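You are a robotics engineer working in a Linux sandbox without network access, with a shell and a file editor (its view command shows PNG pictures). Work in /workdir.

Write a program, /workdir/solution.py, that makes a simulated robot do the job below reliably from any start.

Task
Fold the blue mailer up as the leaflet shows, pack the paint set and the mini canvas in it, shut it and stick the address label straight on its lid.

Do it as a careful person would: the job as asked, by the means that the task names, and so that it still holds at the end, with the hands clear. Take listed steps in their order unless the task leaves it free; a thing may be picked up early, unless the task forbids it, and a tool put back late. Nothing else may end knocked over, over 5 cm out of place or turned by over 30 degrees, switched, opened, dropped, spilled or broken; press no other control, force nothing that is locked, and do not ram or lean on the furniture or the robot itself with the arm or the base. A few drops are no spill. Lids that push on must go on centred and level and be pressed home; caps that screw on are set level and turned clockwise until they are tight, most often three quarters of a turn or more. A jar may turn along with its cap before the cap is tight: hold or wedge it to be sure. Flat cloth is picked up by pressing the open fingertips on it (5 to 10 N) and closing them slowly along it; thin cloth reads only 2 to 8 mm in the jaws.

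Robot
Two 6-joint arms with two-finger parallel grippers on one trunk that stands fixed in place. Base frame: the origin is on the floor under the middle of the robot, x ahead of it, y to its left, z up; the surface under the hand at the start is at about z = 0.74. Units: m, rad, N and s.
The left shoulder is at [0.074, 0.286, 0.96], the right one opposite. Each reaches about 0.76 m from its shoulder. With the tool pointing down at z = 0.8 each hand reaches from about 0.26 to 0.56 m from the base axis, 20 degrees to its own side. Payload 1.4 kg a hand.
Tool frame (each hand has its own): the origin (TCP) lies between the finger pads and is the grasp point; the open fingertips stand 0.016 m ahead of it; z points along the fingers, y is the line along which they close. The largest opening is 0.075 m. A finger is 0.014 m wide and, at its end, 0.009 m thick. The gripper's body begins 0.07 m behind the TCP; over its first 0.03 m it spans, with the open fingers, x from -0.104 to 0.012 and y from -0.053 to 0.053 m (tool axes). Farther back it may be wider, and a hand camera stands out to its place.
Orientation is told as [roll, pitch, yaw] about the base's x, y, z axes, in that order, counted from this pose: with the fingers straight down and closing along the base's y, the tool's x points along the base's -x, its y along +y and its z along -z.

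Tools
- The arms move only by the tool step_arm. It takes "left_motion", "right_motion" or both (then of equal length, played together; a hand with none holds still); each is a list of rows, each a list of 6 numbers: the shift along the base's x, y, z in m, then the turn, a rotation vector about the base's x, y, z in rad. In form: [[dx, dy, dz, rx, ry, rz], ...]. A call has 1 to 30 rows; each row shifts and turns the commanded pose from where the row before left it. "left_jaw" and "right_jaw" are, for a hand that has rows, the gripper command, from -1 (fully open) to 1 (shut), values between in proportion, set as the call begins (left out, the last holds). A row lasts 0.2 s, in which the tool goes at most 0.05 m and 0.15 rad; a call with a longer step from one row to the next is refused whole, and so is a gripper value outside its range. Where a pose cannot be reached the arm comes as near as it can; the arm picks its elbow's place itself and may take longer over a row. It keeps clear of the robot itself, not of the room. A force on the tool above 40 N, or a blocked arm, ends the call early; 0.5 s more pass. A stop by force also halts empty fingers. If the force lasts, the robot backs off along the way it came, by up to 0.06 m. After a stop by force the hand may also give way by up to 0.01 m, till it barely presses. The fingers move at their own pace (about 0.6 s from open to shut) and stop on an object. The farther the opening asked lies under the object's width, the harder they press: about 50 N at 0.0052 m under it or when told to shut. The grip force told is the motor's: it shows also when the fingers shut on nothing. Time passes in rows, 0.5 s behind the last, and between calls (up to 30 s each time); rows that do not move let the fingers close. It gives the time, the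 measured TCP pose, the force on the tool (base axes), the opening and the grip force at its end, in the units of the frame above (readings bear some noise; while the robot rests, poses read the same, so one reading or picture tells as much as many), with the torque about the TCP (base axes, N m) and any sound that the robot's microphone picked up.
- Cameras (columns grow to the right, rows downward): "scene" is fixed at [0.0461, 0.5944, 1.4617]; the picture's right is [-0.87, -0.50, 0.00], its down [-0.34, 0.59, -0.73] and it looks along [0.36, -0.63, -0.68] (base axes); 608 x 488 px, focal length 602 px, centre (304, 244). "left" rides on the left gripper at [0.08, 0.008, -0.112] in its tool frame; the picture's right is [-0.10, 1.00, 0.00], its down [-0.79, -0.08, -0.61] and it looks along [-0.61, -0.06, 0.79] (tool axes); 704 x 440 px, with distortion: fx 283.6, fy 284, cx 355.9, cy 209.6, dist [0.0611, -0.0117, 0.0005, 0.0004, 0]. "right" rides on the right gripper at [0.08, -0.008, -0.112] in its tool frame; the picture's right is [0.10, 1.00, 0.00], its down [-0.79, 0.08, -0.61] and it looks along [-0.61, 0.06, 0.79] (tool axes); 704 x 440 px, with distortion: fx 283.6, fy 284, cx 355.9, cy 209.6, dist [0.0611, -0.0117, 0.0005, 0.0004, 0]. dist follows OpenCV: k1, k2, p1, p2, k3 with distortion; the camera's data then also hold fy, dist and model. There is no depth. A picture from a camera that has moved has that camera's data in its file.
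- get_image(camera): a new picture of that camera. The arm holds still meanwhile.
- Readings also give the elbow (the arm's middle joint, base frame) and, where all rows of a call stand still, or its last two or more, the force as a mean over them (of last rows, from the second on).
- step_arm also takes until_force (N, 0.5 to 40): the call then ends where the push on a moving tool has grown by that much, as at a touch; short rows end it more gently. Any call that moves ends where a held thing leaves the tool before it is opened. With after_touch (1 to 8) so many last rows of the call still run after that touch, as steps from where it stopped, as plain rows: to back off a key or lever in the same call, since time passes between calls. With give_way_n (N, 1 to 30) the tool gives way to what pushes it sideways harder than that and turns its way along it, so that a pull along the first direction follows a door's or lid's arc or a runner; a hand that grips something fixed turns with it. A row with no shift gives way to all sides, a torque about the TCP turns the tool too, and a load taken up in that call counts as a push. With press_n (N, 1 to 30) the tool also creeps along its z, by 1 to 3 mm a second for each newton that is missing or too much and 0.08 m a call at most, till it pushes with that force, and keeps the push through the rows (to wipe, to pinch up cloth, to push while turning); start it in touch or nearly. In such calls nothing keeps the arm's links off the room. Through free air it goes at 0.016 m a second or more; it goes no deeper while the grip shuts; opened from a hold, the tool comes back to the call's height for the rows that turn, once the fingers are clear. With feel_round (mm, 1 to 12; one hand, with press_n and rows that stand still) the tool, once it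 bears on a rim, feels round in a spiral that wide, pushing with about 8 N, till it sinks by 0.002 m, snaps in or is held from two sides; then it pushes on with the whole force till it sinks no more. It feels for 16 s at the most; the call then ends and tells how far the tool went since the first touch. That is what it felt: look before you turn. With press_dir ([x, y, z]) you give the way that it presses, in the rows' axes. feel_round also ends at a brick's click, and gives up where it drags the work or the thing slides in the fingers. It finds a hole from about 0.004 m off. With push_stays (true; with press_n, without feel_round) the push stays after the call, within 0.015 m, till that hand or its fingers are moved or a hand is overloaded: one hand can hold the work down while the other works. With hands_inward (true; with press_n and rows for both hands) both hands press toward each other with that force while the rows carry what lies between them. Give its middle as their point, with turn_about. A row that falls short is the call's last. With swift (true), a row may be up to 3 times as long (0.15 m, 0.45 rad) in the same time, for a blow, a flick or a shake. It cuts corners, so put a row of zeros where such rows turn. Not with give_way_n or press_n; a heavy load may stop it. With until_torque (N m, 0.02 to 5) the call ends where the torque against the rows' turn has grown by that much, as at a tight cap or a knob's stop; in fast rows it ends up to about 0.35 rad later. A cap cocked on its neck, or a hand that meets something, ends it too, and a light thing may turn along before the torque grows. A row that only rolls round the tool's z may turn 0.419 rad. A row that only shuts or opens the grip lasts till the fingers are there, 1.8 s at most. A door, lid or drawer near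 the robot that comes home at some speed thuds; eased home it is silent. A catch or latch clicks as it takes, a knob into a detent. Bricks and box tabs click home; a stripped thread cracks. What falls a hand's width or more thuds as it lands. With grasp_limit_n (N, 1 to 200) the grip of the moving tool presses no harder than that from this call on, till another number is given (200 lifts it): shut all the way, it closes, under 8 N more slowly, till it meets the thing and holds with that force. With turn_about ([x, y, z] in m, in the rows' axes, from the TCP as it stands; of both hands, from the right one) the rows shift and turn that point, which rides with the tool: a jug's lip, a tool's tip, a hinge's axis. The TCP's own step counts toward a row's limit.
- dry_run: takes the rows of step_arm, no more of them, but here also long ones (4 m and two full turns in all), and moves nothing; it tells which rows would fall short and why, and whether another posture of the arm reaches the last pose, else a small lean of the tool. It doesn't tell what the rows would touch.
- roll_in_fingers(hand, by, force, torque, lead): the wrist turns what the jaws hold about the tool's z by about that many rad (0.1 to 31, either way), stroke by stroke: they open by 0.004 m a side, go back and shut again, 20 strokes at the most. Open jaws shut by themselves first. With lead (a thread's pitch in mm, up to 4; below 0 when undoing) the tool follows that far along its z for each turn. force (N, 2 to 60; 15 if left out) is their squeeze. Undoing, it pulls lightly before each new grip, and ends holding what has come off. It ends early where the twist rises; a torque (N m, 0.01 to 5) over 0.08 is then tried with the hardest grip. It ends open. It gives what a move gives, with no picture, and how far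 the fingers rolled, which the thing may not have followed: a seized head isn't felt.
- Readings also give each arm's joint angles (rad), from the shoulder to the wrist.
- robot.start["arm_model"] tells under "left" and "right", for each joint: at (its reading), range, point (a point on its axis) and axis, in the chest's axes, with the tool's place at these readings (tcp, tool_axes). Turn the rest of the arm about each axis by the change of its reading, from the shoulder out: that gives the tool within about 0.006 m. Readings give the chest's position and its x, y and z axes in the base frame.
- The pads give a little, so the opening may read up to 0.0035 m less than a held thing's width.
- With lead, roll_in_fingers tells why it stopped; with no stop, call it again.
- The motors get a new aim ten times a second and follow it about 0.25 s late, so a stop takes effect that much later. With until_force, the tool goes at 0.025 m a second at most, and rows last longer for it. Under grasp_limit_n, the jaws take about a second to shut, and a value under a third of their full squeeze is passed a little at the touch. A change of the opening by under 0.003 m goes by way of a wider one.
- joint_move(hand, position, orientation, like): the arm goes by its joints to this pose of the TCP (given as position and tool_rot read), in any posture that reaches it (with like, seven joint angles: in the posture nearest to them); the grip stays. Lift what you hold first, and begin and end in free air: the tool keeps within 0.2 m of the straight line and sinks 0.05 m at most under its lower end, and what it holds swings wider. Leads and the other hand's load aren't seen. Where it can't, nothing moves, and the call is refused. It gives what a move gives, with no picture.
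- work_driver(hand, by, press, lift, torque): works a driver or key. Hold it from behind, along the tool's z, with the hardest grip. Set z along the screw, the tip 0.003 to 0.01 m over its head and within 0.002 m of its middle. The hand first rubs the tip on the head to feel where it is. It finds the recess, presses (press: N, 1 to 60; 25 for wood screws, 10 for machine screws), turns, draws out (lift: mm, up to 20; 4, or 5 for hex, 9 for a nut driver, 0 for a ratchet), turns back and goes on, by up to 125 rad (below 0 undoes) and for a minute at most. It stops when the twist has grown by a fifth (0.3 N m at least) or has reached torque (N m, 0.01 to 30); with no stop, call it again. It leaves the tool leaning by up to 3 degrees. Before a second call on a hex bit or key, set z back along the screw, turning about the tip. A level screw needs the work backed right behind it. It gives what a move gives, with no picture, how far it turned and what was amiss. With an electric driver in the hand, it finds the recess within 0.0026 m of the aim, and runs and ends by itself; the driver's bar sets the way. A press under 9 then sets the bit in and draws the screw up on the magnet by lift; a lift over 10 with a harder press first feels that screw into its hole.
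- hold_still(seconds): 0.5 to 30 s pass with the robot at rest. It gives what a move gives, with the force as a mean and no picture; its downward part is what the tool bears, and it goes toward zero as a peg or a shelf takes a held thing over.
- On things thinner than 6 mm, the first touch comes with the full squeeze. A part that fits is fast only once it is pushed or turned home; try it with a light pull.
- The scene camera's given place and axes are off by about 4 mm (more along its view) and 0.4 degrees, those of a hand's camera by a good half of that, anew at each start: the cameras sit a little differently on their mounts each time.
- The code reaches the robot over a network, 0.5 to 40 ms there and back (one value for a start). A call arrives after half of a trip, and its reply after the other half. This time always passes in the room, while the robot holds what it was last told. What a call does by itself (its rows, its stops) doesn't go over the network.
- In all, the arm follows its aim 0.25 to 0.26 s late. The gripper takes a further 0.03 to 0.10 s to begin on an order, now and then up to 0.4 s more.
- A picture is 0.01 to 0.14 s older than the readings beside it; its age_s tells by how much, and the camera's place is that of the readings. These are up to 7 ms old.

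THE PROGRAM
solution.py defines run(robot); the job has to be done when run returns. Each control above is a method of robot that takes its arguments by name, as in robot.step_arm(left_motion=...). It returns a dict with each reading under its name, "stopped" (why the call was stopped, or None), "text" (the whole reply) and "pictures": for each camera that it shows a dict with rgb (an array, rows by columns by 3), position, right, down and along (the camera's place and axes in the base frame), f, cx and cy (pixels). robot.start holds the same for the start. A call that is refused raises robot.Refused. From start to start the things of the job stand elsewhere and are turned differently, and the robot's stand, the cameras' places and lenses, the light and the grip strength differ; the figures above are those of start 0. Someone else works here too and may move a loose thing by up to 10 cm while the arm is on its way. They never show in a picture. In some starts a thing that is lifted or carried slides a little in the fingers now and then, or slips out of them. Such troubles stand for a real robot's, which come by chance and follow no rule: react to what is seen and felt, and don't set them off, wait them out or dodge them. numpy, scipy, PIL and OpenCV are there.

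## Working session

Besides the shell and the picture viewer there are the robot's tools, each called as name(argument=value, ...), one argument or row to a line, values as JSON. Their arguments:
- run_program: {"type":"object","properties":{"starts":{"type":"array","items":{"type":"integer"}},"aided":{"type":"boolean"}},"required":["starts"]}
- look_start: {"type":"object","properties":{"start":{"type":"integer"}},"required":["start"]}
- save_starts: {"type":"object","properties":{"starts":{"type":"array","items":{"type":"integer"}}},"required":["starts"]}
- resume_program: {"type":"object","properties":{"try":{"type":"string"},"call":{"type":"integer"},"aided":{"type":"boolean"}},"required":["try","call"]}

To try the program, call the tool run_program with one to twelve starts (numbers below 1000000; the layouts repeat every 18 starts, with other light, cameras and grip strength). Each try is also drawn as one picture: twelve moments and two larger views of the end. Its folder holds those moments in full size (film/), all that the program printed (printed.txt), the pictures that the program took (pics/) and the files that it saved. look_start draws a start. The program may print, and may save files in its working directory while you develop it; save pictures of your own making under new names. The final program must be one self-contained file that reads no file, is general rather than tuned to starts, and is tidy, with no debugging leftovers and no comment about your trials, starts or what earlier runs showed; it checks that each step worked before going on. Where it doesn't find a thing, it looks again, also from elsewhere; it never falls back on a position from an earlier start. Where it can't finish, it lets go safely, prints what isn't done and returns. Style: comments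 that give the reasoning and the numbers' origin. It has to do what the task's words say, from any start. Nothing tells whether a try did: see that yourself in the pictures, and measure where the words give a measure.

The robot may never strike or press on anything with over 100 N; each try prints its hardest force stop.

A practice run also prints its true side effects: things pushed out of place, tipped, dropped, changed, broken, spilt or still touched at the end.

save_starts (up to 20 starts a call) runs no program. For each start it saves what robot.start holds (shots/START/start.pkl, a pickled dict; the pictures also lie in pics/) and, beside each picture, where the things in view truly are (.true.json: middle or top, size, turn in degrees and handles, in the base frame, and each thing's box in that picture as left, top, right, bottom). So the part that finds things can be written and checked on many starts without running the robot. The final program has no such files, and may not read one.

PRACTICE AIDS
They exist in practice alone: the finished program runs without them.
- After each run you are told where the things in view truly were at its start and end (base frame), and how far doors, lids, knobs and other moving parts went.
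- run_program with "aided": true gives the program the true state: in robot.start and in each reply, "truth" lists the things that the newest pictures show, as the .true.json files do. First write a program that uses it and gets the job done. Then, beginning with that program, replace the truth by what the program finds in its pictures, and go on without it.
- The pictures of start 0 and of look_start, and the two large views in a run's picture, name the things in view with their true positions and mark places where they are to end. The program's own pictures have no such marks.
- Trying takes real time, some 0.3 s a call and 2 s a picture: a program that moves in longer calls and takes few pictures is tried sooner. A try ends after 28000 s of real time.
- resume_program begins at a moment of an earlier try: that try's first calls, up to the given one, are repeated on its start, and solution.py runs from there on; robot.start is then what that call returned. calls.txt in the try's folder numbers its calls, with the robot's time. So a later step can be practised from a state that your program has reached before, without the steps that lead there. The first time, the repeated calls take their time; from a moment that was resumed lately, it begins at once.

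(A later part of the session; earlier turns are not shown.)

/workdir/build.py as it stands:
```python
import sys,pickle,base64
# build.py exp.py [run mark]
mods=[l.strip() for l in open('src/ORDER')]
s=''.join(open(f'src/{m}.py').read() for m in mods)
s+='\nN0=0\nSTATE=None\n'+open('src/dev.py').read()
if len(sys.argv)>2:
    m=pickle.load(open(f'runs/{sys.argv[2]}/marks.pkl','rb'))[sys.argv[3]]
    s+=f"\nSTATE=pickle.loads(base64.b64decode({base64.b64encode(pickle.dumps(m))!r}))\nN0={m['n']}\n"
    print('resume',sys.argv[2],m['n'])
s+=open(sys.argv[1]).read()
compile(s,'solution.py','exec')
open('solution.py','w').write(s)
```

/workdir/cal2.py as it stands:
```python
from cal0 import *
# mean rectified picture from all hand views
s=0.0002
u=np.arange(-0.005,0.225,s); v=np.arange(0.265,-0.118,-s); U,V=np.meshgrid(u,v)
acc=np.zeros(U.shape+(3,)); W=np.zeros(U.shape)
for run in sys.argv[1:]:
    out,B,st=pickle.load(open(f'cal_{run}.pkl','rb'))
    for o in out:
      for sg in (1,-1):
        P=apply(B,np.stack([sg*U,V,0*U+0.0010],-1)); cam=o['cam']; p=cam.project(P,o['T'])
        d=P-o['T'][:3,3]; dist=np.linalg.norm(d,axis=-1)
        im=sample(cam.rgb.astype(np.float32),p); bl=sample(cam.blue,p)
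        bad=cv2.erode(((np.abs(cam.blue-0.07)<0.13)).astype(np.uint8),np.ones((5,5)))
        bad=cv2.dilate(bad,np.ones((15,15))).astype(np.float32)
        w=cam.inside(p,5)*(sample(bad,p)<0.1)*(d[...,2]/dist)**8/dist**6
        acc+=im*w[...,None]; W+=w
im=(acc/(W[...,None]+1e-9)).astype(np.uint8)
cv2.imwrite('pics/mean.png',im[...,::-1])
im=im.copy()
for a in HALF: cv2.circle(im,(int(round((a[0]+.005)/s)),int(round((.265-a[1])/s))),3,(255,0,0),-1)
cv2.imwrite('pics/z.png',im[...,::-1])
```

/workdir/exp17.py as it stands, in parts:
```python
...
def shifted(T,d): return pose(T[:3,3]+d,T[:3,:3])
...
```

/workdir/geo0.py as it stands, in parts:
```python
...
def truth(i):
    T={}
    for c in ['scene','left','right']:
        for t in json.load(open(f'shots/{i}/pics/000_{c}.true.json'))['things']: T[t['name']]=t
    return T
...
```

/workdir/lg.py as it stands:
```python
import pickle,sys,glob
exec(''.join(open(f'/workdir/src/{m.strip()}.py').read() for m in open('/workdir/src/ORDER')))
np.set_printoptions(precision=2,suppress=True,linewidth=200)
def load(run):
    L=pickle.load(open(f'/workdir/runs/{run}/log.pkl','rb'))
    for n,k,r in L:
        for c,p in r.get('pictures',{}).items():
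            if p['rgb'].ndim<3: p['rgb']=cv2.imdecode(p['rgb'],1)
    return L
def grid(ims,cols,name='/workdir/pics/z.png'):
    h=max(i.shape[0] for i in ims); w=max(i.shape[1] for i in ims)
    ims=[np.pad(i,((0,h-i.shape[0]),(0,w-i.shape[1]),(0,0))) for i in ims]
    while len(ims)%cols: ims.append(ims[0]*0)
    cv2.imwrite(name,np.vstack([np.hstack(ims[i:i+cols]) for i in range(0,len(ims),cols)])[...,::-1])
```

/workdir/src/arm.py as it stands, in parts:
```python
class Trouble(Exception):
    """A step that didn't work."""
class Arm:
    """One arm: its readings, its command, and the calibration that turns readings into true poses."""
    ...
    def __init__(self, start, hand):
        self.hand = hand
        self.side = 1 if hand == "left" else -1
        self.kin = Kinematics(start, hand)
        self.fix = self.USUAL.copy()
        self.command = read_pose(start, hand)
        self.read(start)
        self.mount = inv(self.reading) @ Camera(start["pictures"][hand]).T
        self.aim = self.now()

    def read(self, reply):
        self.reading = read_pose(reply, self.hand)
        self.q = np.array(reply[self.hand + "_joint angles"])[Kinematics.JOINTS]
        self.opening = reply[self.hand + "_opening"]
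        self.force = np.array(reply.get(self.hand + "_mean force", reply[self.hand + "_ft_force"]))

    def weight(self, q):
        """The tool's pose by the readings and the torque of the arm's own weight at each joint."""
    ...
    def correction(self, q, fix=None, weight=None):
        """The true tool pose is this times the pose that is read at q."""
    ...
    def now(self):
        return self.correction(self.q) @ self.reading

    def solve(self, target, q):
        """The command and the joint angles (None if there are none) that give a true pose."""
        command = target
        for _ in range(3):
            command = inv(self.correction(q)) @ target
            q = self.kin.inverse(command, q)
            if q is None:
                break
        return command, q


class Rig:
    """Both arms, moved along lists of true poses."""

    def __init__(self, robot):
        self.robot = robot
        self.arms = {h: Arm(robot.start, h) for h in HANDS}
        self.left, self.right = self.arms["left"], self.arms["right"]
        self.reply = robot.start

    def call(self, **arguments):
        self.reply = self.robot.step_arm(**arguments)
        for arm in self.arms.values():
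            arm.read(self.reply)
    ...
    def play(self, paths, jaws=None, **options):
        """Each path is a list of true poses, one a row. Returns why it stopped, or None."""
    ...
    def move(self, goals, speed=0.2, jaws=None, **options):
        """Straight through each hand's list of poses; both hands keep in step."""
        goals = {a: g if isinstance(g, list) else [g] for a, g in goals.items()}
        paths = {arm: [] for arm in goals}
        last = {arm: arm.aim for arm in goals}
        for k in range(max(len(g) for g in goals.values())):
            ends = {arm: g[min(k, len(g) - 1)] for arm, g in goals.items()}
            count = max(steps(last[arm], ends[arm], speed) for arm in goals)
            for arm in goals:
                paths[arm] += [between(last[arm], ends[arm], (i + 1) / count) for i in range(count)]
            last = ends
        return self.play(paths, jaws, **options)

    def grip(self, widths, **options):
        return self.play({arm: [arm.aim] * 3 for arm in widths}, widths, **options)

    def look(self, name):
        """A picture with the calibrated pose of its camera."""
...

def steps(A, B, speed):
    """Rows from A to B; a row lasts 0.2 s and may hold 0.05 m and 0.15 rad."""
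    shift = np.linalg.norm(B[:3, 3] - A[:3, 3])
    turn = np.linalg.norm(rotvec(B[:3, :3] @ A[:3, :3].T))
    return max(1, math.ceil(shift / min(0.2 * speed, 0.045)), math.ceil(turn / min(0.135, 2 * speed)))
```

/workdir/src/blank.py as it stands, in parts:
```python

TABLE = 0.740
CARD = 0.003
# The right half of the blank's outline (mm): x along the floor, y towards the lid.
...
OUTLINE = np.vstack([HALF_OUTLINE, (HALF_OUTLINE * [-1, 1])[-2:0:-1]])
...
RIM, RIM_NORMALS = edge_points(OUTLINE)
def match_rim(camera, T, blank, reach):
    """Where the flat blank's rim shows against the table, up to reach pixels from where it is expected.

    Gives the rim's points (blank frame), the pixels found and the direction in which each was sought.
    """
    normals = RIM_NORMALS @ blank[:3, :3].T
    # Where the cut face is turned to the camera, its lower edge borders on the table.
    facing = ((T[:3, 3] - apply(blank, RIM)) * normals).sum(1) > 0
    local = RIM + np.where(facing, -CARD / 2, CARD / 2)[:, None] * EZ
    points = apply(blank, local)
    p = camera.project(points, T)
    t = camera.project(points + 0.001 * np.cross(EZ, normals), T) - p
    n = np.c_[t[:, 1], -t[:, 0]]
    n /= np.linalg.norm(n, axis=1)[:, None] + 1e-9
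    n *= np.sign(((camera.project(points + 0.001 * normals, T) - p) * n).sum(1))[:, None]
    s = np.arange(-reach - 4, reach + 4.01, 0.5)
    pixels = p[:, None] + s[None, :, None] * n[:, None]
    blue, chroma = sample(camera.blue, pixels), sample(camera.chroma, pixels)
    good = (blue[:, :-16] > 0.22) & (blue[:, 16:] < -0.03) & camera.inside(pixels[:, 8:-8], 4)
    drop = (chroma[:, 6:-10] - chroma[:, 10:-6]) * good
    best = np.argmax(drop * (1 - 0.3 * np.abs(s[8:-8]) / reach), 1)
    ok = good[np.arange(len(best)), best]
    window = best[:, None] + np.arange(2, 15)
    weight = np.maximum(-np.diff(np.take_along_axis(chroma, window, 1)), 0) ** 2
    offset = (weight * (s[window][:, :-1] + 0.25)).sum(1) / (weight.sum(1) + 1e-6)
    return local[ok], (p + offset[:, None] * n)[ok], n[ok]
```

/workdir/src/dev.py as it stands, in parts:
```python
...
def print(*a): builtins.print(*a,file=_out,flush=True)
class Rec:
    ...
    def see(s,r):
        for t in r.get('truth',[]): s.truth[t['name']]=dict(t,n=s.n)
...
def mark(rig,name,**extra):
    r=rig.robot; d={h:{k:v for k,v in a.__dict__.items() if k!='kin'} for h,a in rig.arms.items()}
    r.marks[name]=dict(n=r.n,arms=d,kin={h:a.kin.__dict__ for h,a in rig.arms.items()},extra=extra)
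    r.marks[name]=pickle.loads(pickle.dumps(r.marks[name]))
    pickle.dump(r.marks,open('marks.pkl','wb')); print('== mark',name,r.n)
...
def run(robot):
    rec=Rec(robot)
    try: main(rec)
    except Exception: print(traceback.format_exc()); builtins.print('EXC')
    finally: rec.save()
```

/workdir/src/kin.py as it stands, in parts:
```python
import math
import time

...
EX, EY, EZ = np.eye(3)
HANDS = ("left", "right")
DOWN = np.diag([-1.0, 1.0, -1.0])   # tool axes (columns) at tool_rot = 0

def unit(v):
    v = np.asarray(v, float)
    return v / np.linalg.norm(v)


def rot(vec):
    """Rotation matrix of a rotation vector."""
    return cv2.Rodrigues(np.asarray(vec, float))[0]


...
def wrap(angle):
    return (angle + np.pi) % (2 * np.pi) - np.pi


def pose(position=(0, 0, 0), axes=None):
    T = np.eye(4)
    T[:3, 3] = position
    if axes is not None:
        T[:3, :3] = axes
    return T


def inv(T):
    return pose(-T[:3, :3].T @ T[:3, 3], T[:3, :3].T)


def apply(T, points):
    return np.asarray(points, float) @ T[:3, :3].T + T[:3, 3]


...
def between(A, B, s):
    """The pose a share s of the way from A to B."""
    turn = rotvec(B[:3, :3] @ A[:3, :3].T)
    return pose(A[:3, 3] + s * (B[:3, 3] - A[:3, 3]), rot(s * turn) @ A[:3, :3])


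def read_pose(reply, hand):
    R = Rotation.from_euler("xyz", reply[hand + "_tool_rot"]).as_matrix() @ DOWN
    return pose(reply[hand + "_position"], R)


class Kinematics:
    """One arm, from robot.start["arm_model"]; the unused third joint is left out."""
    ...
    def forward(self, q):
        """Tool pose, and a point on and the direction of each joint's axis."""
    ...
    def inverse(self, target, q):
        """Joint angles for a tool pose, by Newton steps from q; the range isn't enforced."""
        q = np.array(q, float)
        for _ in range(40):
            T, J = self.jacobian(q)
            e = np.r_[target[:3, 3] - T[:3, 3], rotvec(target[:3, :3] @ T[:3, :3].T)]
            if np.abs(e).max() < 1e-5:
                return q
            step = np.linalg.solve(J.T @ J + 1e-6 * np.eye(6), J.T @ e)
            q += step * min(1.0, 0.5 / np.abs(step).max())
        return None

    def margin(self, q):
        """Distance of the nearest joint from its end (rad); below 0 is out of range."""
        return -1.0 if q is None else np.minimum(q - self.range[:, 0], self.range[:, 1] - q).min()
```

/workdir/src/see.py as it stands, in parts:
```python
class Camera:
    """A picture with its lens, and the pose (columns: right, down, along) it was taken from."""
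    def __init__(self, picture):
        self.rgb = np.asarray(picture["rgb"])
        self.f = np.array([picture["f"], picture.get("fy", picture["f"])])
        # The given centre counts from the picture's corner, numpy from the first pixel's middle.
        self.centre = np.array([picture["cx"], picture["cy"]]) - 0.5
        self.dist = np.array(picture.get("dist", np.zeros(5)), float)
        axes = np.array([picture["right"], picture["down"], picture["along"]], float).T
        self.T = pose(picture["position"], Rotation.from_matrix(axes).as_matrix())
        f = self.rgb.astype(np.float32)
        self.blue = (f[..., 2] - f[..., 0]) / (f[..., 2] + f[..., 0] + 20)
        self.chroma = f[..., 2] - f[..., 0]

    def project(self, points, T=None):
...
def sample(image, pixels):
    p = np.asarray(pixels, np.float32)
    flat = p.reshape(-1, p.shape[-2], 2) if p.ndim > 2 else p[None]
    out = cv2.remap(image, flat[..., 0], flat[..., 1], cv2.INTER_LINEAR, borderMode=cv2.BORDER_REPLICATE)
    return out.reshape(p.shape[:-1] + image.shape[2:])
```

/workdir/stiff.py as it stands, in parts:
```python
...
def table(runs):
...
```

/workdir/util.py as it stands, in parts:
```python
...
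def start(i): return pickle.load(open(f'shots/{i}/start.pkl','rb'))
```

View /workdir/pics/z.png

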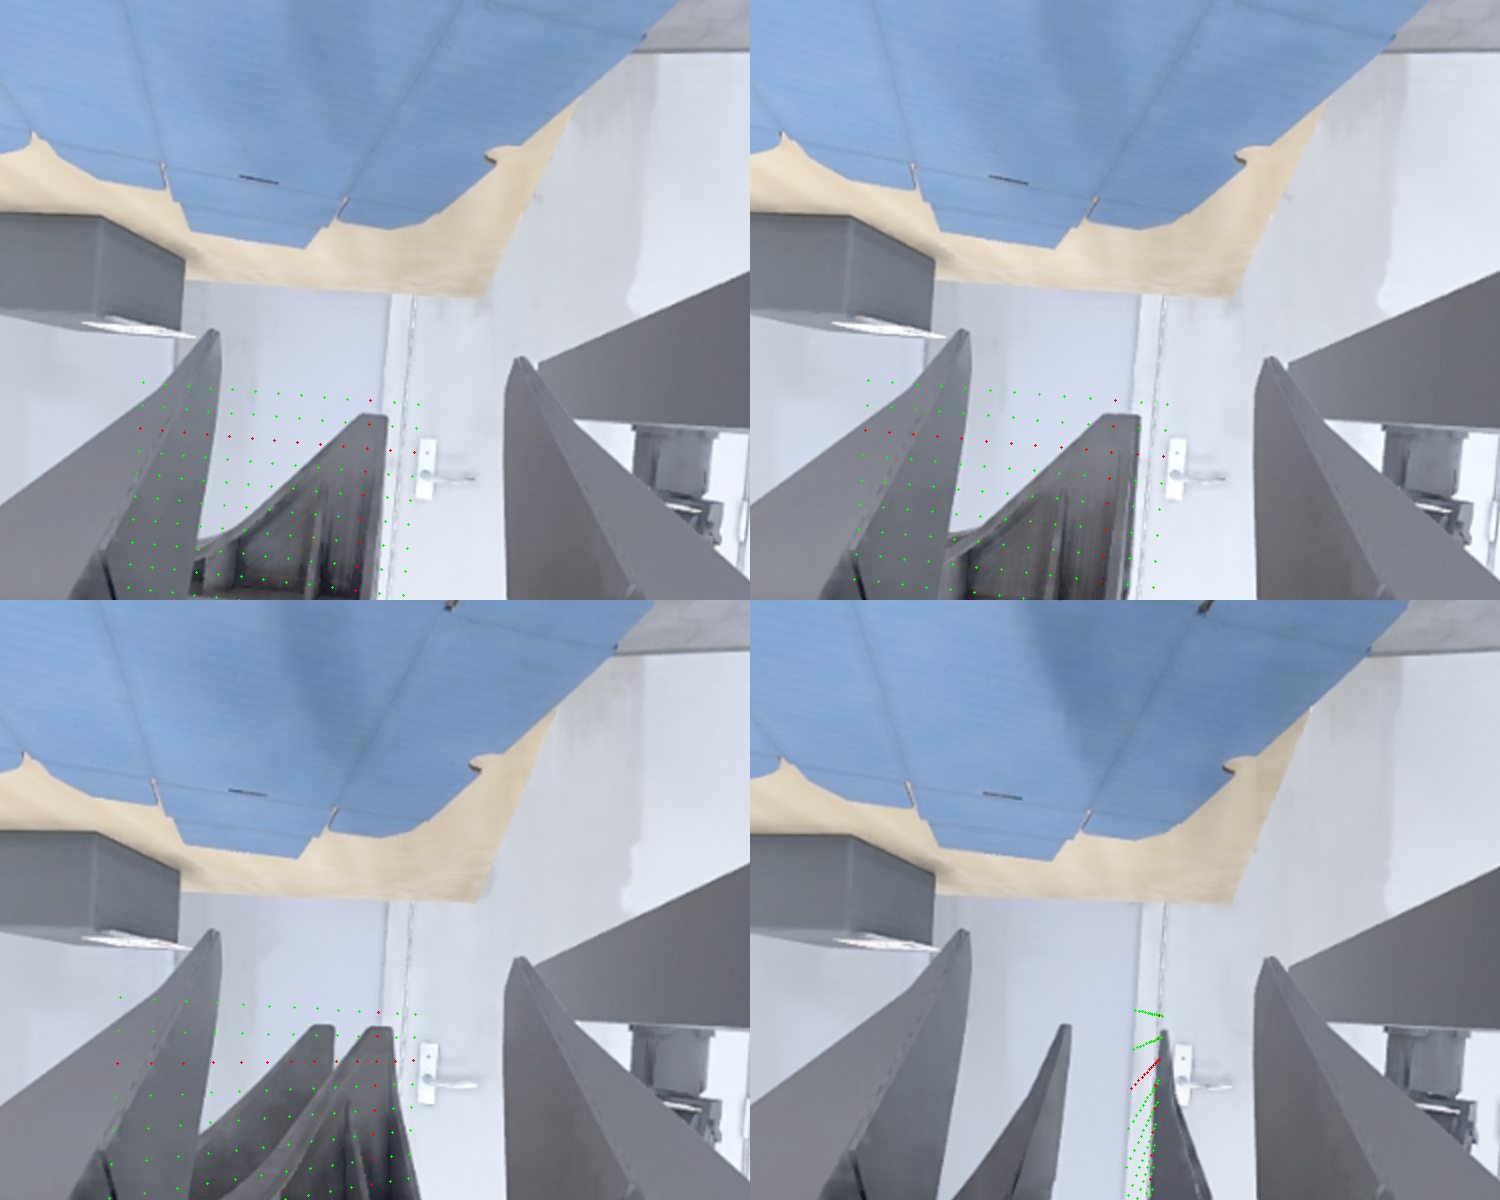

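```bash
cd /workdir; mkdir -p old; mv e[0-9]*.py exp*.py cal1.py cal2.py old/; cp src/*.py old/
cat >> src/kin.py <<'E'
E
python3 - <<'E'
s=open('/workdir/src/kin.py').read()
s=s.replace('''def read_pose(''','''def shifted(T, shift):
    return pose(T[:3, 3] + shift, T[:3, :3])


def nudged(T, step):
    """T moved by a shift and a rotation vector in its own axes."""
    return T @ pose(step[:3], rot(step[3:]))


def on_table(x, y, yaw):
    return pose([x, y, TABLE], rot(yaw * EZ))


def yaw_of(T):
    return math.atan2(T[1, 0], T[0, 0])


def read_pose(''')
s=s.replace('''DOWN = np''','''TABLE = 0.740
DOWN = np''')
open('/workdir/src/kin.py','w').write(s)
s=open('/workdir/src/blank.py').read()
s=s.replace('TABLE = 0.740\n','')
s=s.replace('''    local = RIM + np.where(facing, -CARD / 2, CARD / 2)[:, None] * EZ''','''    local = RIM + np.where(facing, 0, CARD)[:, None] * EZ''')
s+='''

def card_evidence(camera):
    """+1 where the picture shows blue card, -1 where it shows the table, else 0."""
    return (camera.blue > 0.22).astype(np.float32) - (camera.blue < -0.03)


def table_map(camera, image, cell, corner, shape, z=TABLE):
    """An image as seen from straight above; rows run along x, columns along y."""
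    points = np.dstack([*(np.indices(shape) * cell + np.reshape(corner, (2, 1, 1))), np.full(shape, z)])
    pixels = camera.project(points)
    seen = camera.inside(pixels) & ((points - camera.T[:3, 3]) @ camera.T[:3, 2] > 0.05)
    return (sample(image, pixels).T * seen.T).T


def find_blank(cameras):
    """The flat blank's pose to within a centimetre or two, and how well it fits (0 to 1)."""
    cell, corner, half = 0.006, np.array([-0.2, -0.7]), 48
    evidence = sum(table_map(c, card_evidence(c), cell, corner, (200, 234)) for c in cameras)
    evidence = np.clip(evidence, -1, 1)
    best = (0.0, None)
    for yaw in np.radians(np.arange(0, 360, 3)):
        inside = np.zeros((2 * half + 1,) * 2, np.uint8)
        corners = (OUTLINE @ rot(yaw * EZ)[:2, :2].T / cell + half)[:, ::-1]
        cv2.fillPoly(inside, [np.round(corners * 16).astype(np.int32)], 1, shift=4)
        # Card inside the outline counts for it, card in a band round it against it.
        template = 2.0 * inside - cv2.dilate(inside, np.ones((9, 9)))
        score = cv2.matchTemplate(evidence, template.astype(np.float32), cv2.TM_CCORR) / np.abs(template).sum()
        at = np.unravel_index(score.argmax(), score.shape)
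        if score[at] > best[0]:
            best = (score[at], on_table(*(corner + (np.array(at) + half) * cell), yaw))
    return best[1], best[0]


GRID = np.array([(x, y, 0) for x in np.arange(-0.24, 0.24, 0.01) for y in np.arange(-0.14, 0.29, 0.01)])
GRID_SIGN = np.array([cv2.pointPolygonTest(OUTLINE.astype(np.float32), (x, y), False) for x, y, _ in GRID])


def locate_camera(camera, blank, doubt):
    """The camera's pose against the flat blank, with its covariance; None if too little of the rim shows.

    The pose that the camera comes with may be off by doubt (rad).
    """
    evidence = cv2.GaussianBlur(card_evidence(camera), (0, 0), 2)
    points = apply(blank, GRID)

    def overlap(T):
        pixels = camera.project(points, T)
        return (sample(evidence, pixels) * camera.inside(pixels)) @ GRID_SIGN

    T = camera.T
    for span in (doubt, doubt / 3):
        turns = itertools.product(np.linspace(-span, span, 7), np.linspace(-span, span, 7), (-span / 2, 0, span / 2))
        T = max((T @ pose(axes=rot(turn)) for turn in turns), key=overlap)
    for reach in (14, 9, 5, 3, 2):
        local, pixels, normals = match_rim(camera, T, blank, reach)
        if len(local) < 60:
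            return None
        fit = optimize.least_squares(
            lambda step: ((camera.project(apply(blank, local), nudged(T, step)) - pixels) * normals).sum(1),
            np.zeros(6), loss="cauchy", f_scale=reach / 5)
        T = nudged(T, fit.x)
    if np.median(np.abs(fit.fun)) > 0.6:
        return None
    # The rim's errors go together along each edge, so a pixel each; the rest is the joints' play.
    return inv(blank) @ T, np.linalg.inv(fit.jac.T @ fit.jac + np.eye(6)) + np.diag([0.0003] * 3 + [0.001] * 3) ** 2
'''
open('/workdir/src/blank.py','w').write(s)
s=open('/workdir/src/kin.py').read()
s=s.replace('import math\n','import itertools\nimport math\n')
open('/workdir/src/kin.py','w').write(s)
E
cat > t1.py <<'E'
from lg import *
import geo0
for i in range(18):
    s=pickle.load(open(f'shots/{i}/start.pkl','rb')); c,a=geo0.pose(geo0.truth(i))
    cams=[Camera(p) for p in s['pictures'].values()]
    t=time.time(); B,sc=find_blank(cams); t=time.time()-t
    r=locate_camera(Camera(s['pictures']['scene']),B,0.03)
    B2=None if r is None else Camera(s['pictures']['scene']).T@inv(r[0])
    print(i,(B[:2,3]-c[:2])*1000,round(np.degrees(wrap(yaw_of(B)-a))),round(sc,2),round(t,2),None if r is None else ((B2[:3,3]-c)*1000,round(np.degrees(wrap(yaw_of(B2)-a)),1)))
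E
python3 t1.py
```

```text
0 [13.  3.] -1 0.88 0.24 (array([ 9.45,  0.11, -4.47]), np.float64(0.9))
1 [ 3. -1.] -1 0.89 0.12 (array([-5.3 , -6.29, -9.34]), np.float64(-0.4))
2 [8. 4.] -1 0.86 0.1 (array([  6.76,  -8.9 , -10.96]), np.float64(-0.1))
3 [ 4. -5.] -2 0.81 0.1 (array([ 5.66,  0.04, -7.69]), np.float64(-0.6))
4 [ -3. -12.] -2 0.8 0.12 (array([ 1.38,  3.72, -9.95]), np.float64(-0.5))
5 [ -3. -10.] 0 0.84 0.13 (array([ -2.24, -11.48,  -5.15]), np.float64(-0.0))
6 [2. 1.] 1 0.84 0.11 (array([ 1.69,  8.46, -5.6 ]), np.float64(0.4))
7 [-4.  3.] -1 0.86 0.1 (array([-4.38,  5.61, -6.81]), np.float64(-0.0))
8 [12. -1.] 0 0.83 0.11 (array([-0.41, -5.58, -9.06]), np.float64(-0.3))
9 [6. 7.] 0 0.92 0.13 (array([ 4.05,  4.94, -4.43]), np.float64(0.3))
10 [  2. -10.] 2 0.86 0.1 (array([  2.88,  -6.91, -12.81]), np.float64(-0.0))
11 [1. 1.] 1 0.7 0.08 (array([ 0.66, -0.34, -5.63]), np.float64(0.3))
12 [-1. -3.] -1 0.82 0.08 (array([-4.18,  0.88, -7.63]), np.float64(-0.0))
13 [-4.  3.] 0 0.91 0.09 (array([ 1.3 ,  9.82, -5.61]), np.float64(0.5))
14 [12. -4.] 3 0.73 0.11 (array([ 3.4 ,  2.01, -1.31]), np.float64(-0.5))
15 [-5. 17.] 1 0.85 0.12 (array([ -5.7 ,  -0.36, -10.03]), np.float64(0.5))
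16 [ 6. -4.] 2 0.81 0.11 (array([-2.04, -1.73, -4.56]), np.float64(0.2))
17 [ -1. -13.] -1 0.78 0.11 (array([  2.59,  -0.3 , -25.5 ]), np.float64(0.3))
```

```bash
cd /workdir; cat > src/hand.py <<'E'


TIP = 0.0135   # from the TCP to where the fingertips touch


def tool(tip, along, across):
    """The tool pose that has its fingertips at tip, points along one direction and closes across another."""
    z = unit(along)
    y = unit(across - z * (np.asarray(across, float) @ z))
    return pose(np.asarray(tip, float) - TIP * z, np.c_[np.cross(y, z), y, z])


def tip_of(T):
    return apply(T, [0, 0, TIP])


def with_tip(tip, axes):
    return pose(np.asarray(tip, float) - TIP * axes[:, 2], axes)


def hand_shape(opening):
    """Points on the fingers and the gripper's body, in tool axes."""
    # A finger is a triangle: flat on the tool's +x side, sloping away on the other.
    edge = [(0.007, TIP, 0.004), (-0.006, TIP, 0.004), (-0.085, -0.044, 0.015), (-0.085, -0.06, 0.022),
            (0.007, -0.06, 0.022)]
    rim = np.vstack([np.linspace(a, b, 9) for a, b in zip(edge, edge[1:] + edge[:1])])
    fingers = [np.c_[rim[:, 0], side * (opening / 2 + thick * rim[:, 2]), rim[:, 1]]
               for side in (-1, 1) for thick in (0, 1)]
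    body = itertools.product(np.linspace(-0.092, 0.007, 6), np.linspace(-0.052, 0.052, 7), (-0.062, -0.078, -0.095))
    wrist = [(-0.046 + 0.031 * np.cos(a), 0.031 * np.sin(a), z)
             for a in np.arange(8) * np.pi / 4 for z in (-0.115, -0.14, -0.165, -0.19)]
    return np.vstack(fingers + [list(body), wrist])


SHUT_HAND = hand_shape(0.0)
OPEN_HAND = hand_shape(0.075)


def box_distance(points, T, half):
    """Distance of each point from a box; below 0 inside."""
    d = np.abs(apply(inv(T), points)) - half
    return np.linalg.norm(np.maximum(d, 0), axis=-1) + np.minimum(d.max(-1), 0)


PLATE = pose([0.0, 0.0, 0.875]), np.array([0.16, 0.43, 0.02])   # the shelf that the arms stand on
E
python3 - <<'E'
s=open('/workdir/src/arm.py').read()
s=s.replace('''        self.aim = self.now()

    def read''','''        self.aim = self.now()
        self.goal = self.q

    def read''')
s=s.replace('''        return command, q

''','''        return command, q

    def posture(self, target):
        """Joint angles for a true pose, elbow up; None if it is out of reach."""
        away = target[:2, 3] - 0.16 * target[:2, 2] - self.kin.points[0][:2]
        heading = math.atan2(away[1], away[0])
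        roll = wrap(heading - math.atan2(-target[1, 0] + target[0, 1], -target[0, 0] - target[1, 1]) + np.pi)
        roll = wrap(heading - math.atan2(-target[1, 0] - target[0, 1], -target[0, 0] + target[1, 1]))
        q = self.kin.inverse(target, [heading, 0.7, 1.3, 1.0, np.pi / 2, roll])
        return q if self.kin.margin(q) > 0.03 else None

    def calibrate(self, sightings, blank):
        """Errors of the calibration's camera poses against those seen, in standard deviations."""

''') if False else s
open('/workdir/src/arm.py','w').write(s)
E
cat > t1.py <<'E'
from lg import *
s=pickle.load(open(f'shots/7/start.pkl','rb'))
for h in HANDS:
    k=Kinematics(s,h)
    for yaw in (0,.5):
        q=k.inverse(pose([0.35,0,0.76],rot(EZ*yaw)@DOWN),k.at); print(h,yaw,q)
t=time.time()
for i in range(100): k.forward(q)
print((time.time()-t)*10,'ms')
E
python3 t1.py
```

```text
left 0 [0.73 0.91 1.41 0.83 1.57 0.73]
left 0.5 [0.7  0.85 1.53 0.77 1.57 1.2 ]
right 0 [0.73 0.91 1.41 0.83 1.57 0.73]
right 0.5 [0.77 0.95 1.33 0.86 1.57 0.27]
0.3569173812866211 ms
```

```bash
cd /workdir; python3 - <<'E'
s=open('src/kin.py').read()
s=s.replace('''    def margin(self, q):''','''    def posture(self, target):
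        """Joint angles for a tool pose with the elbow up, or None if it is out of reach."""
        away = apply(target, [-0.046, 0, -0.16]) - self.points[0]   # from the shoulder to the wrist
        heading = math.atan2(away[1], away[0]) * self.axes[0][2]
        for roll in (0.0, 1.5, -1.5):
            q = self.inverse(target, [heading, 0.8, 1.4, 0.9, np.pi / 2, roll])
            if q is None:
                return None
            if self.margin(wrap(q)) > 0.02:
                return wrap(q)
        return None

    def margin(self, q):''')
s=s.replace("for _ in range(40):","for _ in range(25):")
open('src/kin.py','w').write(s)
s=open('src/arm.py').read()
s=s.replace('''    def grip(self, widths''','''    def swing(self, goals, jaws=None):
        """Through free air by the joints, which keeps the wrists inside their ranges."""
        paths = {}
        for arm, target in goals.items():
            start, end = arm.solve(arm.aim, arm.q)[1], arm.kin.posture(target)
            if end is None:
                raise Trouble(f"the {arm.hand} hand can't reach {np.round(target[:3, 3], 3)}")
            start = arm.q if start is None else start
            fine = [arm.kin.forward(q)[0] for q in np.linspace(start, end, 9)]
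            offset = arm.aim @ inv(fine[0])
            fine = [between(offset @ T, T, k / 8) for k, T in enumerate(fine)]
            count = math.ceil(8 * max(rows_between(A, B, 0.25) for A, B in zip(fine, fine[1:])) + 0.01)
            paths[arm] = [between(fine[min(int(s), 7)], fine[min(int(s), 7) + 1], s - min(int(s), 7))
                          for s in np.linspace(0, 8, count + 1)[1:]]
        return self.play(paths, jaws)

    def grip(self, widths''')
s=s.replace('''def steps(A, B, speed):
    """Rows from A to B; a row lasts 0.2 s and may hold 0.05 m and 0.15 rad."""''','''def rows_between(A, B, speed):
    """Rows from A to B; a row lasts 0.2 s and may hold 0.05 m and 0.15 rad."""''')
s=s.replace("return max(1, math.ceil(shift / min(0.2 * speed, 0.045)), math.ceil(turn / min(0.135, 2 * speed)))","return max(shift / min(0.2 * speed, 0.045), turn / min(0.135, 2 * speed))")
s=s.replace("count = max(steps(last[arm], ends[arm], speed) for arm in goals)","count = max(1, math.ceil(max(rows_between(last[arm], ends[arm], speed) for arm in goals)))")
open('src/arm.py','w').write(s)
E
cat > src/survey.py <<'E'


def parked(arm):
    """Out of the cameras' way, above everything that stands on the table."""
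    return pose([0.25, arm.side * 0.42, 1.0], DOWN)


def attitude(arm, yaw=0, outward=0, back=0):
    """Tool axes: turned inward by yaw, the wrist then leaning to its own side and to the robot (degrees)."""
    lean = np.radians([-arm.side * outward, -back, 0])
    return rot(lean) @ rot(np.radians(-arm.side * yaw) * EZ) @ DOWN


# The attitudes span those in which the hands later work; every other one is taken from higher up.
SURVEY_ATTITUDES = [(0, 0, 0), (0, 25, -15), (0, 45, 0), (-45, 35, 0), (-70, 15, 10), (-45, 0, 0), (0, -20, 10),
                    (0, 0, 35), (45, 30, 25), (85, 0, 30), (90, 35, 0), (90, 0, 0), (45, 15, -20), (40, 0, 0)]


def survey_pose(arm, lens, blank, axes, clearance):
    """The pose in this attitude from which the hand's camera sees most of the blank's rim."""
    height = TABLE + clearance - (OPEN_HAND @ axes.T)[:, 2].min()
    rim = apply(blank, RIM[::4])
    # The leaflet stands just behind the blank.
    farthest = max(0.50, rim[:, 0].max())
    options = []
    for x, y in itertools.product(np.arange(0.22, 0.47, 0.03), np.arange(-0.08, 0.27, 0.03)):
        T = pose([x, arm.side * y, height], axes)
        shape = apply(T, OPEN_HAND)
        if shape[:, 0].max() < farthest and box_distance(shape, *PLATE).min() > 0.05:
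            pixels = lens.project(rim, T @ arm.mount)
            # The gripper hides the picture's lower half; a view from nearer the middle is sharper.
            seen = lens.inside(pixels, 15) & (pixels[:, 1] < 250)
            options.append((-seen.mean() + 0.5 * np.linalg.norm(T[:2, 3] - rim[:, :2].mean(0)), x, y, T))
    for *_, T in sorted(options)[:25]:
        if arm.kin.margin(arm.kin.posture(T)) > 0.08:
            return T
    return None


def fit_calibration(rig, sightings, blank):
    """Both arms' calibrations and the blank's pose, from camera poses that were seen against the blank."""
    arms = list(rig.arms.values())
    size = len(Arm.SPREAD)
    weights = {id(c): c.arm.weight(c.q) for c, _, _ in sightings if c.arm}
    whiten = [np.linalg.inv(np.linalg.cholesky(covariance)) for _, _, covariance in sightings]

    def unpack(z):
        fixes = {arm: Arm.USUAL + Arm.SPREAD * z[3 + k * size:3 + (k + 1) * size] for k, arm in enumerate(arms)}
        return on_table(*(np.r_[blank[:2, 3], yaw_of(blank)] + 0.05 * z[:3])), fixes

    def errors(z):
        place, fixes = unpack(z)
        out = [z]
        for (camera, seen, _), W in zip(sightings, whiten):
            arm, T = camera.arm, camera.given
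            if arm:
                T = arm.correction(camera.q, fixes[arm], weights[id(camera)]) @ camera.reading @ arm.lens(fixes[arm])
            d = inv(place @ seen) @ T
            out.append(W @ np.r_[d[:3, 3], cv2.Rodrigues(d[:3, :3])[0].ravel()])
        return np.concatenate(out)

    fit = optimize.least_squares(errors, np.zeros(3 + 2 * size), loss="soft_l1", f_scale=2.5, max_nfev=8)
    place, fixes = unpack(fit.x)
    for arm in arms:
        command = arm.solve(arm.aim, arm.q)[0]
        arm.fix = fixes[arm]
        arm.aim = arm.correction(arm.q) @ command
    return place, fit.fun[len(fit.x):].reshape(-1, 6)


def calibrate(rig):
    """Finds the flat blank and uses it as the target on which both arms are calibrated."""
    arms = list(rig.arms.values())
    cameras = [Camera(p) for p in rig.robot.start["pictures"].values()]
    rig.move({arm: pose([*arm.aim[:2, 3], 1.0], DOWN) for arm in arms})
    rig.swing({arm: parked(arm) for arm in arms})
    scene = rig.look("scene")
    blank, quality = find_blank(cameras + [scene])
    if quality < 0.5:
        raise Trouble("the flat mailer isn't to be seen")
    sightings = []
    found = locate_camera(scene, blank, 0.02)
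    if found:
        sightings.append((scene, found[0], found[1] + np.diag([0.004, 0.004, 0.008, 0.007, 0.007, 0.007]) ** 2))
    for arm in arms:
        lens = Camera(rig.robot.start["pictures"][arm.hand])
        for k, angles in enumerate(SURVEY_ATTITUDES):
            # 0.1 m clears the label feeder, the tallest thing near the blank.
            T = survey_pose(arm, lens, blank, attitude(arm, *angles), 0.15 - 0.05 * (k % 4 > 0))
            if T is None:
                print('no pose',arm.hand,angles)
                continue
            rig.swing({arm: T})
            camera = rig.look(arm.hand)
            found = locate_camera(camera, blank, 0.12)
            print(arm.hand,angles,T[:3,3],found is not None)
            if found:
                sightings.append((camera, *found))
        rig.swing({arm: parked(arm)})
    blank, errors = fit_calibration(rig, sightings, blank)
    print(errors.std(1))
    return blank, sightings
E
python3 - <<'E'
s=open('/workdir/src/see.py').read()
s=s.replace('''        f = self.rgb.astype''','''        self.given, self.arm = self.T, None
        f = self.rgb.astype''')
open('/workdir/src/see.py','w').write(s)
E
printf 'kin\nsee\nhand\narm\nblank\nsurvey\n' > src/ORDER
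cat > x.py <<'E'

KJ=np.array([150,250,120,20,10,12.])
def sync(a): a.command,a.aim=a.reading,a.now()
def ang(robot,*names): return [robot.truth.get('blue mailer '+n,{'now':-1})['now'] for n in names]
class X:
    """experiment helper"""
    def __init__(s,rig,B): s.rig=rig; s.B=B
    def bt(s,p,z,y): return s.B@tool(np.array(p,float)/1000,np.array(z,float),np.array(y,float))
    def st(s,a):
        T=inv(s.B)@a.now(); return (tip_of(T)*1000).round(1), (a.force@s.B[:3,:3]).round(0), round(a.opening*1000,1)
    def show(s,t,*arms,cam='scene'):
        r=s.rig.robot; s.rig.look(cam); m=r.truth['blue mailer']
        print(t,*[v for a in arms for v in s.st(a)],r.angles(),m['centre'][:2],m['yaw'],m['tilt'] or '','' if m['n']==r.n else 'OLD')
    def truth(s):
        m=s.rig.robot.truth['blue mailer']; yaw=np.radians(m['yaw'])
        if np.cos(yaw)*s.B[0,0]+np.sin(yaw)*s.B[1,0]<0: yaw+=np.pi
        return on_table(*m['centre'][:2],yaw)
    def tie(s): s.G=s.B@inv(s.truth())
    def update(s):
        if s.rig.robot.truth['blue mailer']['centre'][0]: s.B=s.G@s.truth()
E
cat > e20.py <<'E'
def main(robot):
    rig=Rig(robot); t=time.process_time()
    B,S=calibrate(rig); print('cpu',time.process_time()-t)
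    x=X(rig,B); x.show('cal'); x.tie(); print('gauge',(B[:3,3]-x.truth()[:3,3])*1000,np.degrees(yaw_of(x.G)))
    for a in rig.arms.values(): f=a.fix; print('dq',np.degrees(f[:6]),'sag',np.degrees(f[6:12]),'base',f[12:15]*1000,np.degrees(f[15:17]),'cam',f[17:20]*1000,np.degrees(f[20:]))
    mark(rig,'cal',B=B,G=x.G)
    for a in rig.arms.values():
        for ang_ in ((0,0,0),(0,35,0),(80,0,25)):
            A=attitude(a,*ang_); low=((SHUT_HAND-[0,0,TIP])@A.T)[:,2].min(); P=apply(B,[0,0,0.003-low])
            rig.swing({a:with_tip(P+0.12*EZ,A)},jaws={a:0}); rig.move({a:with_tip(P+0.012*EZ,A)})
            o=[]
            for dz in (4,0,-4,-8):
                rig.move({a:[with_tip(P+dz/1000*EZ,A)]*2},speed=0.03); o.append(((tip_of(a.now())-P)[2]*1000).round(1)); o.append(a.force[2].round(0))
            print(a.hand,ang_,np.array(o))
            rig.move({a:with_tip(P+0.12*EZ,A)})
        rig.swing({a:parked(a)})
E
cat > b <<'E'
#!/bin/bash
# b eN [run mark]
e=$1; shift; cat x.py $e.py > /tmp/exp.py; python3 build.py /tmp/exp.py "$@"
E
cat > o <<'E'
#!/bin/bash
# print out.txt of the last run(s)
n=$(ls runs|tail -1|cut -c1-3); for d in runs/${1:-$n}_*; do echo "## $d"; cat $d/out.txt; done
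E
chmod +x b o; ./b e20; time python3 mock.py 10 60
```

```text
EXC
Traceback (most recent call last):
  File "solution.py", line 661, in run
    try: main(rec)
         ~~~~^^^^^
  File "solution.py", line 686, in main
    B,S=calibrate(rig); print('cpu',time.process_time()-t)
        ~~~~~~~~~^^^^^
  File "solution.py", line 592, in calibrate
    rig.move({arm: pose([*arm.aim[:2, 3], 1.0], DOWN) for arm in arms})
    ~~~~~~~~^^^^^^^^^^^^^^^^^^^^^^^^^^^^^^^^^^^^^^^^^^^^^^^^^^^^^^^^^^^
  File "solution.py", line 356, in move
    return self.play(paths, jaws, **options)
           ~~~~~~~~~^^^^^^^^^^^^^^^^^^^^^^^^
  File "solution.py", line 324, in play
    raise Trouble(f"the {arm.hand} hand can't reach {np.round(target[:3, 3], 3)} {found}")
sol.Trouble: the left hand can't reach [ 0.27 -0.03  1.  ] [0.91 0.6  0.96 1.58 1.57 0.91]

real	0m0.619s
user	0m0.760s
sys	0m0.080s
```

```bash
cd /workdir; sed -i '/rig.move({arm: pose(\[\*arm.aim\[:2, 3\], 1.0\], DOWN) for arm in arms})/d' src/survey.py; sed -i 's/0.42, 1.0\], DOWN)/0.42, 0.98], DOWN)/' src/survey.py; ./b e20; time python3 mock.py 10 60
```

```text
EXC
left (0, 0, 0) [ 0.37 -0.02  0.9 ] True
left (0, 25, -15) [0.4  0.25 0.87] False
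left (0, 45, 0) [0.25 0.25 0.88] False
left (-45, 35, 0) [0.37 0.1  0.87] False
left (-70, 15, 10) [ 0.4  -0.08  0.91] False
left (-45, 0, 0) [ 0.43 -0.05  0.85] False
left (0, -20, 10) [ 0.25 -0.02  0.87] True
left (0, 0, 35) [ 0.28 -0.05  0.86] False
left (45, 30, 25) [0.28 0.1  0.91] False
left (85, 0, 30) [ 0.31 -0.08  0.87] False
left (90, 35, 0) [0.43 0.13 0.86] False
left (90, 0, 0) [ 0.37 -0.05  0.85] False
left (45, 15, -20) [0.34 0.04 0.92] False
left (40, 0, 0) [ 0.34 -0.02  0.85] False
right (0, 0, 0) [ 0.37 -0.1   0.9 ] False
right (0, 25, -15) [ 0.43 -0.25  0.87] False
right (0, 45, 0) [ 0.31 -0.25  0.88] False
right (-45, 35, 0) [ 0.31 -0.13  0.87] False
right (-70, 15, 10) [ 0.28 -0.13  0.91] False
right (-45, 0, 0) [ 0.37 -0.01  0.85] False
right (0, -20, 10) [ 0.37 -0.04  0.87] False
right (0, 0, 35) [ 0.28 -0.16  0.86] False
right (45, 30, 25) [ 0.28 -0.25  0.91] False
right (85, 0, 30) [ 0.31 -0.1   0.87] False
right (90, 35, 0) [ 0.46 -0.25  0.86] False
right (90, 0, 0) [ 0.46 -0.19  0.85] False
right (45, 15, -20) [ 0.34 -0.19  0.92] False
right (40, 0, 0) [ 0.43 -0.04  0.85] False
[ 2.54 30.92 87.51]
cpu 9.024476676
cal  [0, 0] 0  OLD
gauge [ 472.3  -142.09    0.  ] -9.29471682167893
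dq [ 0.78 -2.05 -1.04  1.27  0.31 -0.16] sag [-0.    0.    0.02  0.47  0.4   0.5 ] base [-6.89  0.17  4.25] [-0.05 -0.07] cam [ 0.09  0.11 -0.28] [ 0. -0. -0.]
dq [0. 0. 0. 0. 0. 0.] sag [0.   0.02 0.03 0.45 0.4  0.5 ] base [0. 0. 0.] [0. 0.] cam [0. 0. 0.] [0. 0. 0.]
== mark cal 61
Traceback (most recent call last):
  File "solution.py", line 660, in run
    try: main(rec)
         ~~~~^^^^^
  File "solution.py", line 692, in main
    rig.swing({a:with_tip(P+0.12*EZ,A)},jaws={a:0}); rig.move({a:with_tip(P+0.012*EZ,A)})
    ~~~~~~~~~^^^^^^^^^^^^^^^^^^^^^^^^^^^^^^^^^^^^^^
  File "solution.py", line 364, in swing
    raise Trouble(f"the {arm.hand} hand can't reach {np.round(target[:3, 3], 3)}")
sol.Trouble: the left hand can't reach [ 0.47 -0.14  0.88]

real	0m9.651s
user	0m9.671s
sys	0m0.660s
```

```bash
cd /workdir; python3 - <<'E'
s=open('src/arm.py').read()
s=s.replace('''            count = math.ceil(8 * max''','''            # The joints' own way may sag between its ends.
            low = [apply(T, OPEN_HAND)[:, 2].min() for T in fine]
            fine = [shifted(T, max(0, min(low[0], low[-1]) - z) * EZ) for T, z in zip(fine, low)]
            count = math.ceil(8 * max''')
open('src/arm.py','w').write(s)
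E
sed -i 's/((0,0,0),(0,35,0),(80,0,25))/((0,0,0),(0,35,0),(45,0,25))/; s/P=apply(B,\[0,0,0.003-low\])/P=apply(B,[0,0,0.003-low])/' e20.py; ./b e20
```

```text
(no output)
```

run_program(
  starts=[10,1],
  aided=true,
)

```text
start 10: the program ran to its end; ended at 80 s after 61 calls; force stops 0; side effects: none; picture: runs/026_start10/film.png
truly, at the start (base frame, m): blue mailer middle [0.41, -0.138, 0.742], turned -11.0 degrees; paint set middle [0.496, -0.4, 0.749], turned 36.0 degrees; blue mailer inside top [0.411, -0.134, 0.743], turned -11.0 degrees; mini canvas middle [0.255, -0.41, 0.748], turned 147.0 degrees; address label middle [0.353, 0.245, 0.815], turned -90.0 degrees; blue mailer left back ear middle [0.32, -0.042, 0.742], turned to -0.0 degrees (shut 90.0, open 0.0); blue mailer left front ear middle [0.291, -0.193, 0.742], turned to -0.0 degrees (shut 90.0, open 0.0); blue mailer left lid wing middle [0.343, 0.033, 0.742], turned to -0.0 degrees (shut 90.0, open 0.0); blue mailer left wall top middle [0.262, -0.109, 0.742], turned to -0.0 degrees (shut 90.0, open 0.0); blue mailer left inner wall middle [0.23, -0.103, 0.742], turned to -0.0 degrees (shut 90.0, open 0.0); blue mailer left outer wall middle [0.294, -0.116, 0.742], turned to -0.0 degrees (shut 90.0, open 0.0); blue mailer front wall middle [0.395, -0.215, 0.742], turned to -0.0 degrees (shut 90.0, open 0.0); blue mailer back wall middle [0.425, -0.061, 0.742], turned to -0.0 degrees (shut 90.0, open 0.0); blue mailer lid middle [0.44, 0.014, 0.742], turned to -0.0 degrees (shut 90.0, open 0.0); blue mailer tuck flap middle [0.454, 0.086, 0.742], turned to 0.0 degrees (shut 90.0, open 0.0); blue mailer right front ear middle [0.499, -0.234, 0.742], turned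 to -0.0 degrees (shut 90.0, open 0.0)
truly, at the end (base frame, m): blue mailer middle [0.41, -0.138, 0.742], turned -11.0 degrees; paint set middle [0.496, -0.4, 0.749], turned 36.0 degrees; blue mailer inside top [0.411, -0.134, 0.743], turned -11.0 degrees; mini canvas middle [0.255, -0.41, 0.748], turned 147.0 degrees; easel cheek middle [0.331, -0.558, 0.827], turned -90.0 degrees; easel cheek middle [0.331, -0.6, 0.827], turned -90.0 degrees; easel parts holder middle [0.33, -0.6, 0.749], turned -90.0 degrees; label feeder middle [0.401, 0.245, 0.777], turned -90.0 degrees; cross bar middle [0.33, -0.642, 0.764], turned 0.0 degrees; blue mailer left front ear middle [0.291, -0.193, 0.742], turned to -0.0 degrees (shut 90.0, open 0.0); blue mailer front wall middle [0.395, -0.215, 0.742], turned to -0.0 degrees (shut 90.0, open 0.0); blue mailer left outer wall middle [0.294, -0.116, 0.742], turned to -0.0 degrees (shut 90.0, open 0.0); blue mailer right front ear middle [0.499, -0.234, 0.742], turned to -0.0 degrees (shut 90.0, open 0.0); blue mailer left wall top middle [0.262, -0.109, 0.742], turned to -0.0 degrees (shut 90.0, open 0.0); blue mailer left inner wall middle [0.23, -0.103, 0.742], turned to -0.0 degrees (shut 90.0, open 0.0); easel foot middle [0.325, -0.785, 0.752], turned -90.0 degrees
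truly, parts that move: blue mailer left back ear turns from 90 (shut) to 0 (open) degrees: -0 at the start, -0 to -0 on the way, -0 at the end; blue mailer left front ear turns from 90 (shut) to 0 (open) degrees: -0 at the start, -0 to -0 on the way, -0 at the end; blue mailer left lid wing turns from 90 (shut) to 0 (open) degrees: -0 at the start, -0 to -0 on the way, -0 at the end; blue mailer left wall top turns from 90 (shut) to 0 (open) degrees: -0 at the start, -0 to -0 on the way, -0 at the end; blue mailer left inner wall turns from 90 (shut) to 0 (open) degrees: -0 at the start, -0 to -0 on the way, -0 at the end; blue mailer left outer wall turns from 90 (shut) to 0 (open) degrees: -0 at the start, -0 to -0 on the way, -0 at the end; blue mailer front wall turns from 90 (shut) to 0 (open) degrees: -0 at the start, -0 to -0 on the way, -0 at the end; blue mailer back wall turns from 90 (shut) to 0 (open) degrees: -0 at the start, -0 to -0 on the way, -0 at the end
EXC

start 1: the program ran to its end; ended at 76 s after 59 calls; force stops 0; side effects: none; picture: runs/026_start1/film.png
truly, at the start (base frame, m): blue mailer middle [0.409, -0.075, 0.742], turned -122.0 degrees; paint set middle [0.563, -0.297, 0.751], turned 105.0 degrees; blue mailer inside top [0.412, -0.078, 0.743], turned -122.0 degrees; mini canvas middle [0.362, -0.344, 0.748], turned -175.0 degrees; address label middle [0.458, 0.213, 0.815], turned -119.0 degrees; blue mailer right inner wall middle [0.311, -0.23, 0.742], turned to -0.0 degrees (shut 90.0, open 0.0); blue mailer right wall top middle [0.328, -0.203, 0.742], turned to -0.0 degrees (shut 90.0, open 0.0); blue mailer right outer wall middle [0.346, -0.175, 0.741], turned to 0.0 degrees (shut 90.0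, open 0.0); blue mailer right back ear middle [0.417, -0.206, 0.741], turned to 0.0 degrees (shut 90.0, open 0.0); blue mailer right front ear middle [0.287, -0.124, 0.741], turned to 0.0 degrees (shut 90.0, open 0.0); blue mailer front wall middle [0.343, -0.033, 0.741], turned to 0.0 degrees (shut 90.0, open 0.0); blue mailer left front ear middle [0.401, 0.056, 0.742], turned to -0.0 degrees (shut 90.0, open 0.0); blue mailer right lid wing middle [0.487, -0.242, 0.741], turned to 0.0 degrees (shut 90.0, open 0.0); blue mailer back wall middle [0.475, -0.118, 0.742], turned to 0.0 degrees (shut 90.0, open 0.0); blue mailer left outer wall middle [0.472, 0.024, 0.742], turned to -0.0 degrees (shut 90.0, open 0.0); blue mailer left wall top middle [0.49, 0.052, 0.742], turned to -0.0 degrees (shut 90.0, open 0.0)
truly, at the end (base frame, m): blue mailer middle [0.409, -0.075, 0.742], turned -122.0 degrees; paint set middle [0.563, -0.297, 0.751], turned 105.0 degrees; blue mailer inside top [0.412, -0.078, 0.743], turned -122.0 degrees; mini canvas middle [0.362, -0.344, 0.748], turned -175.0 degrees; address label middle [0.458, 0.213, 0.815], turned -119.0 degrees; easel cheek middle [0.381, -0.558, 0.827], turned -90.0 degrees; easel cheek middle [0.381, -0.6, 0.827], turned -90.0 degrees; blue mailer right inner wall middle [0.311, -0.23, 0.742], turned to -0.0 degrees (shut 90.0, open 0.0); easel parts holder middle [0.38, -0.6, 0.749], turned -90.0 degrees; blue mailer right wall top middle [0.328, -0.203, 0.742], turned to -0.0 degrees (shut 90.0, open 0.0); cross bar middle [0.38, -0.642, 0.764], turned 0.0 degrees; blue mailer right outer wall middle [0.346, -0.175, 0.741], turned to 0.0 degrees (shut 90.0, open 0.0); blue mailer right back ear middle [0.417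, -0.206, 0.741], turned to 0.0 degrees (shut 90.0, open 0.0); blue mailer right lid wing middle [0.487, -0.242, 0.741], turned to 0.0 degrees (shut 90.0, open 0.0); blue mailer right front ear middle [0.287, -0.124, 0.741], turned to 0.0 degrees (shut 90.0, open 0.0); label feeder middle [0.501, 0.19, 0.777], turned -119.0 degrees
truly, parts that move: blue mailer right inner wall turns from 90 (shut) to 0 (open) degrees: -0 at the start, -0 to -0 on the way, -0 at the end; blue mailer right wall top turns from 90 (shut) to 0 (open) degrees: -0 at the start, -0 to -0 on the way, -0 at the end; blue mailer right outer wall turns from 90 (shut) to 0 (open) degrees: 0 at the start, 0 to 0 on the way, 0 at the end; blue mailer right back ear turns from 90 (shut) to 0 (open) degrees: 0 at the start, 0 to 0 on the way, 0 at the end; blue mailer right front ear turns from 90 (shut) to 0 (open) degrees: 0 at the start, 0 to 0 on the way, 0 at the end; blue mailer front wall turns from 90 (shut) to 0 (open) degrees: 0 at the start, 0 to 0 on the way, 0 at the end; blue mailer left front ear turns from 90 (shut) to 0 (open) degrees: -0 at the start, -0 to -0 on the way, -0 at the end; blue mailer right lid wing turns from 90 (shut) to 0 (open) degrees: 0 at the start, 0 to 0 on the way, 0 at the end
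EXC
```

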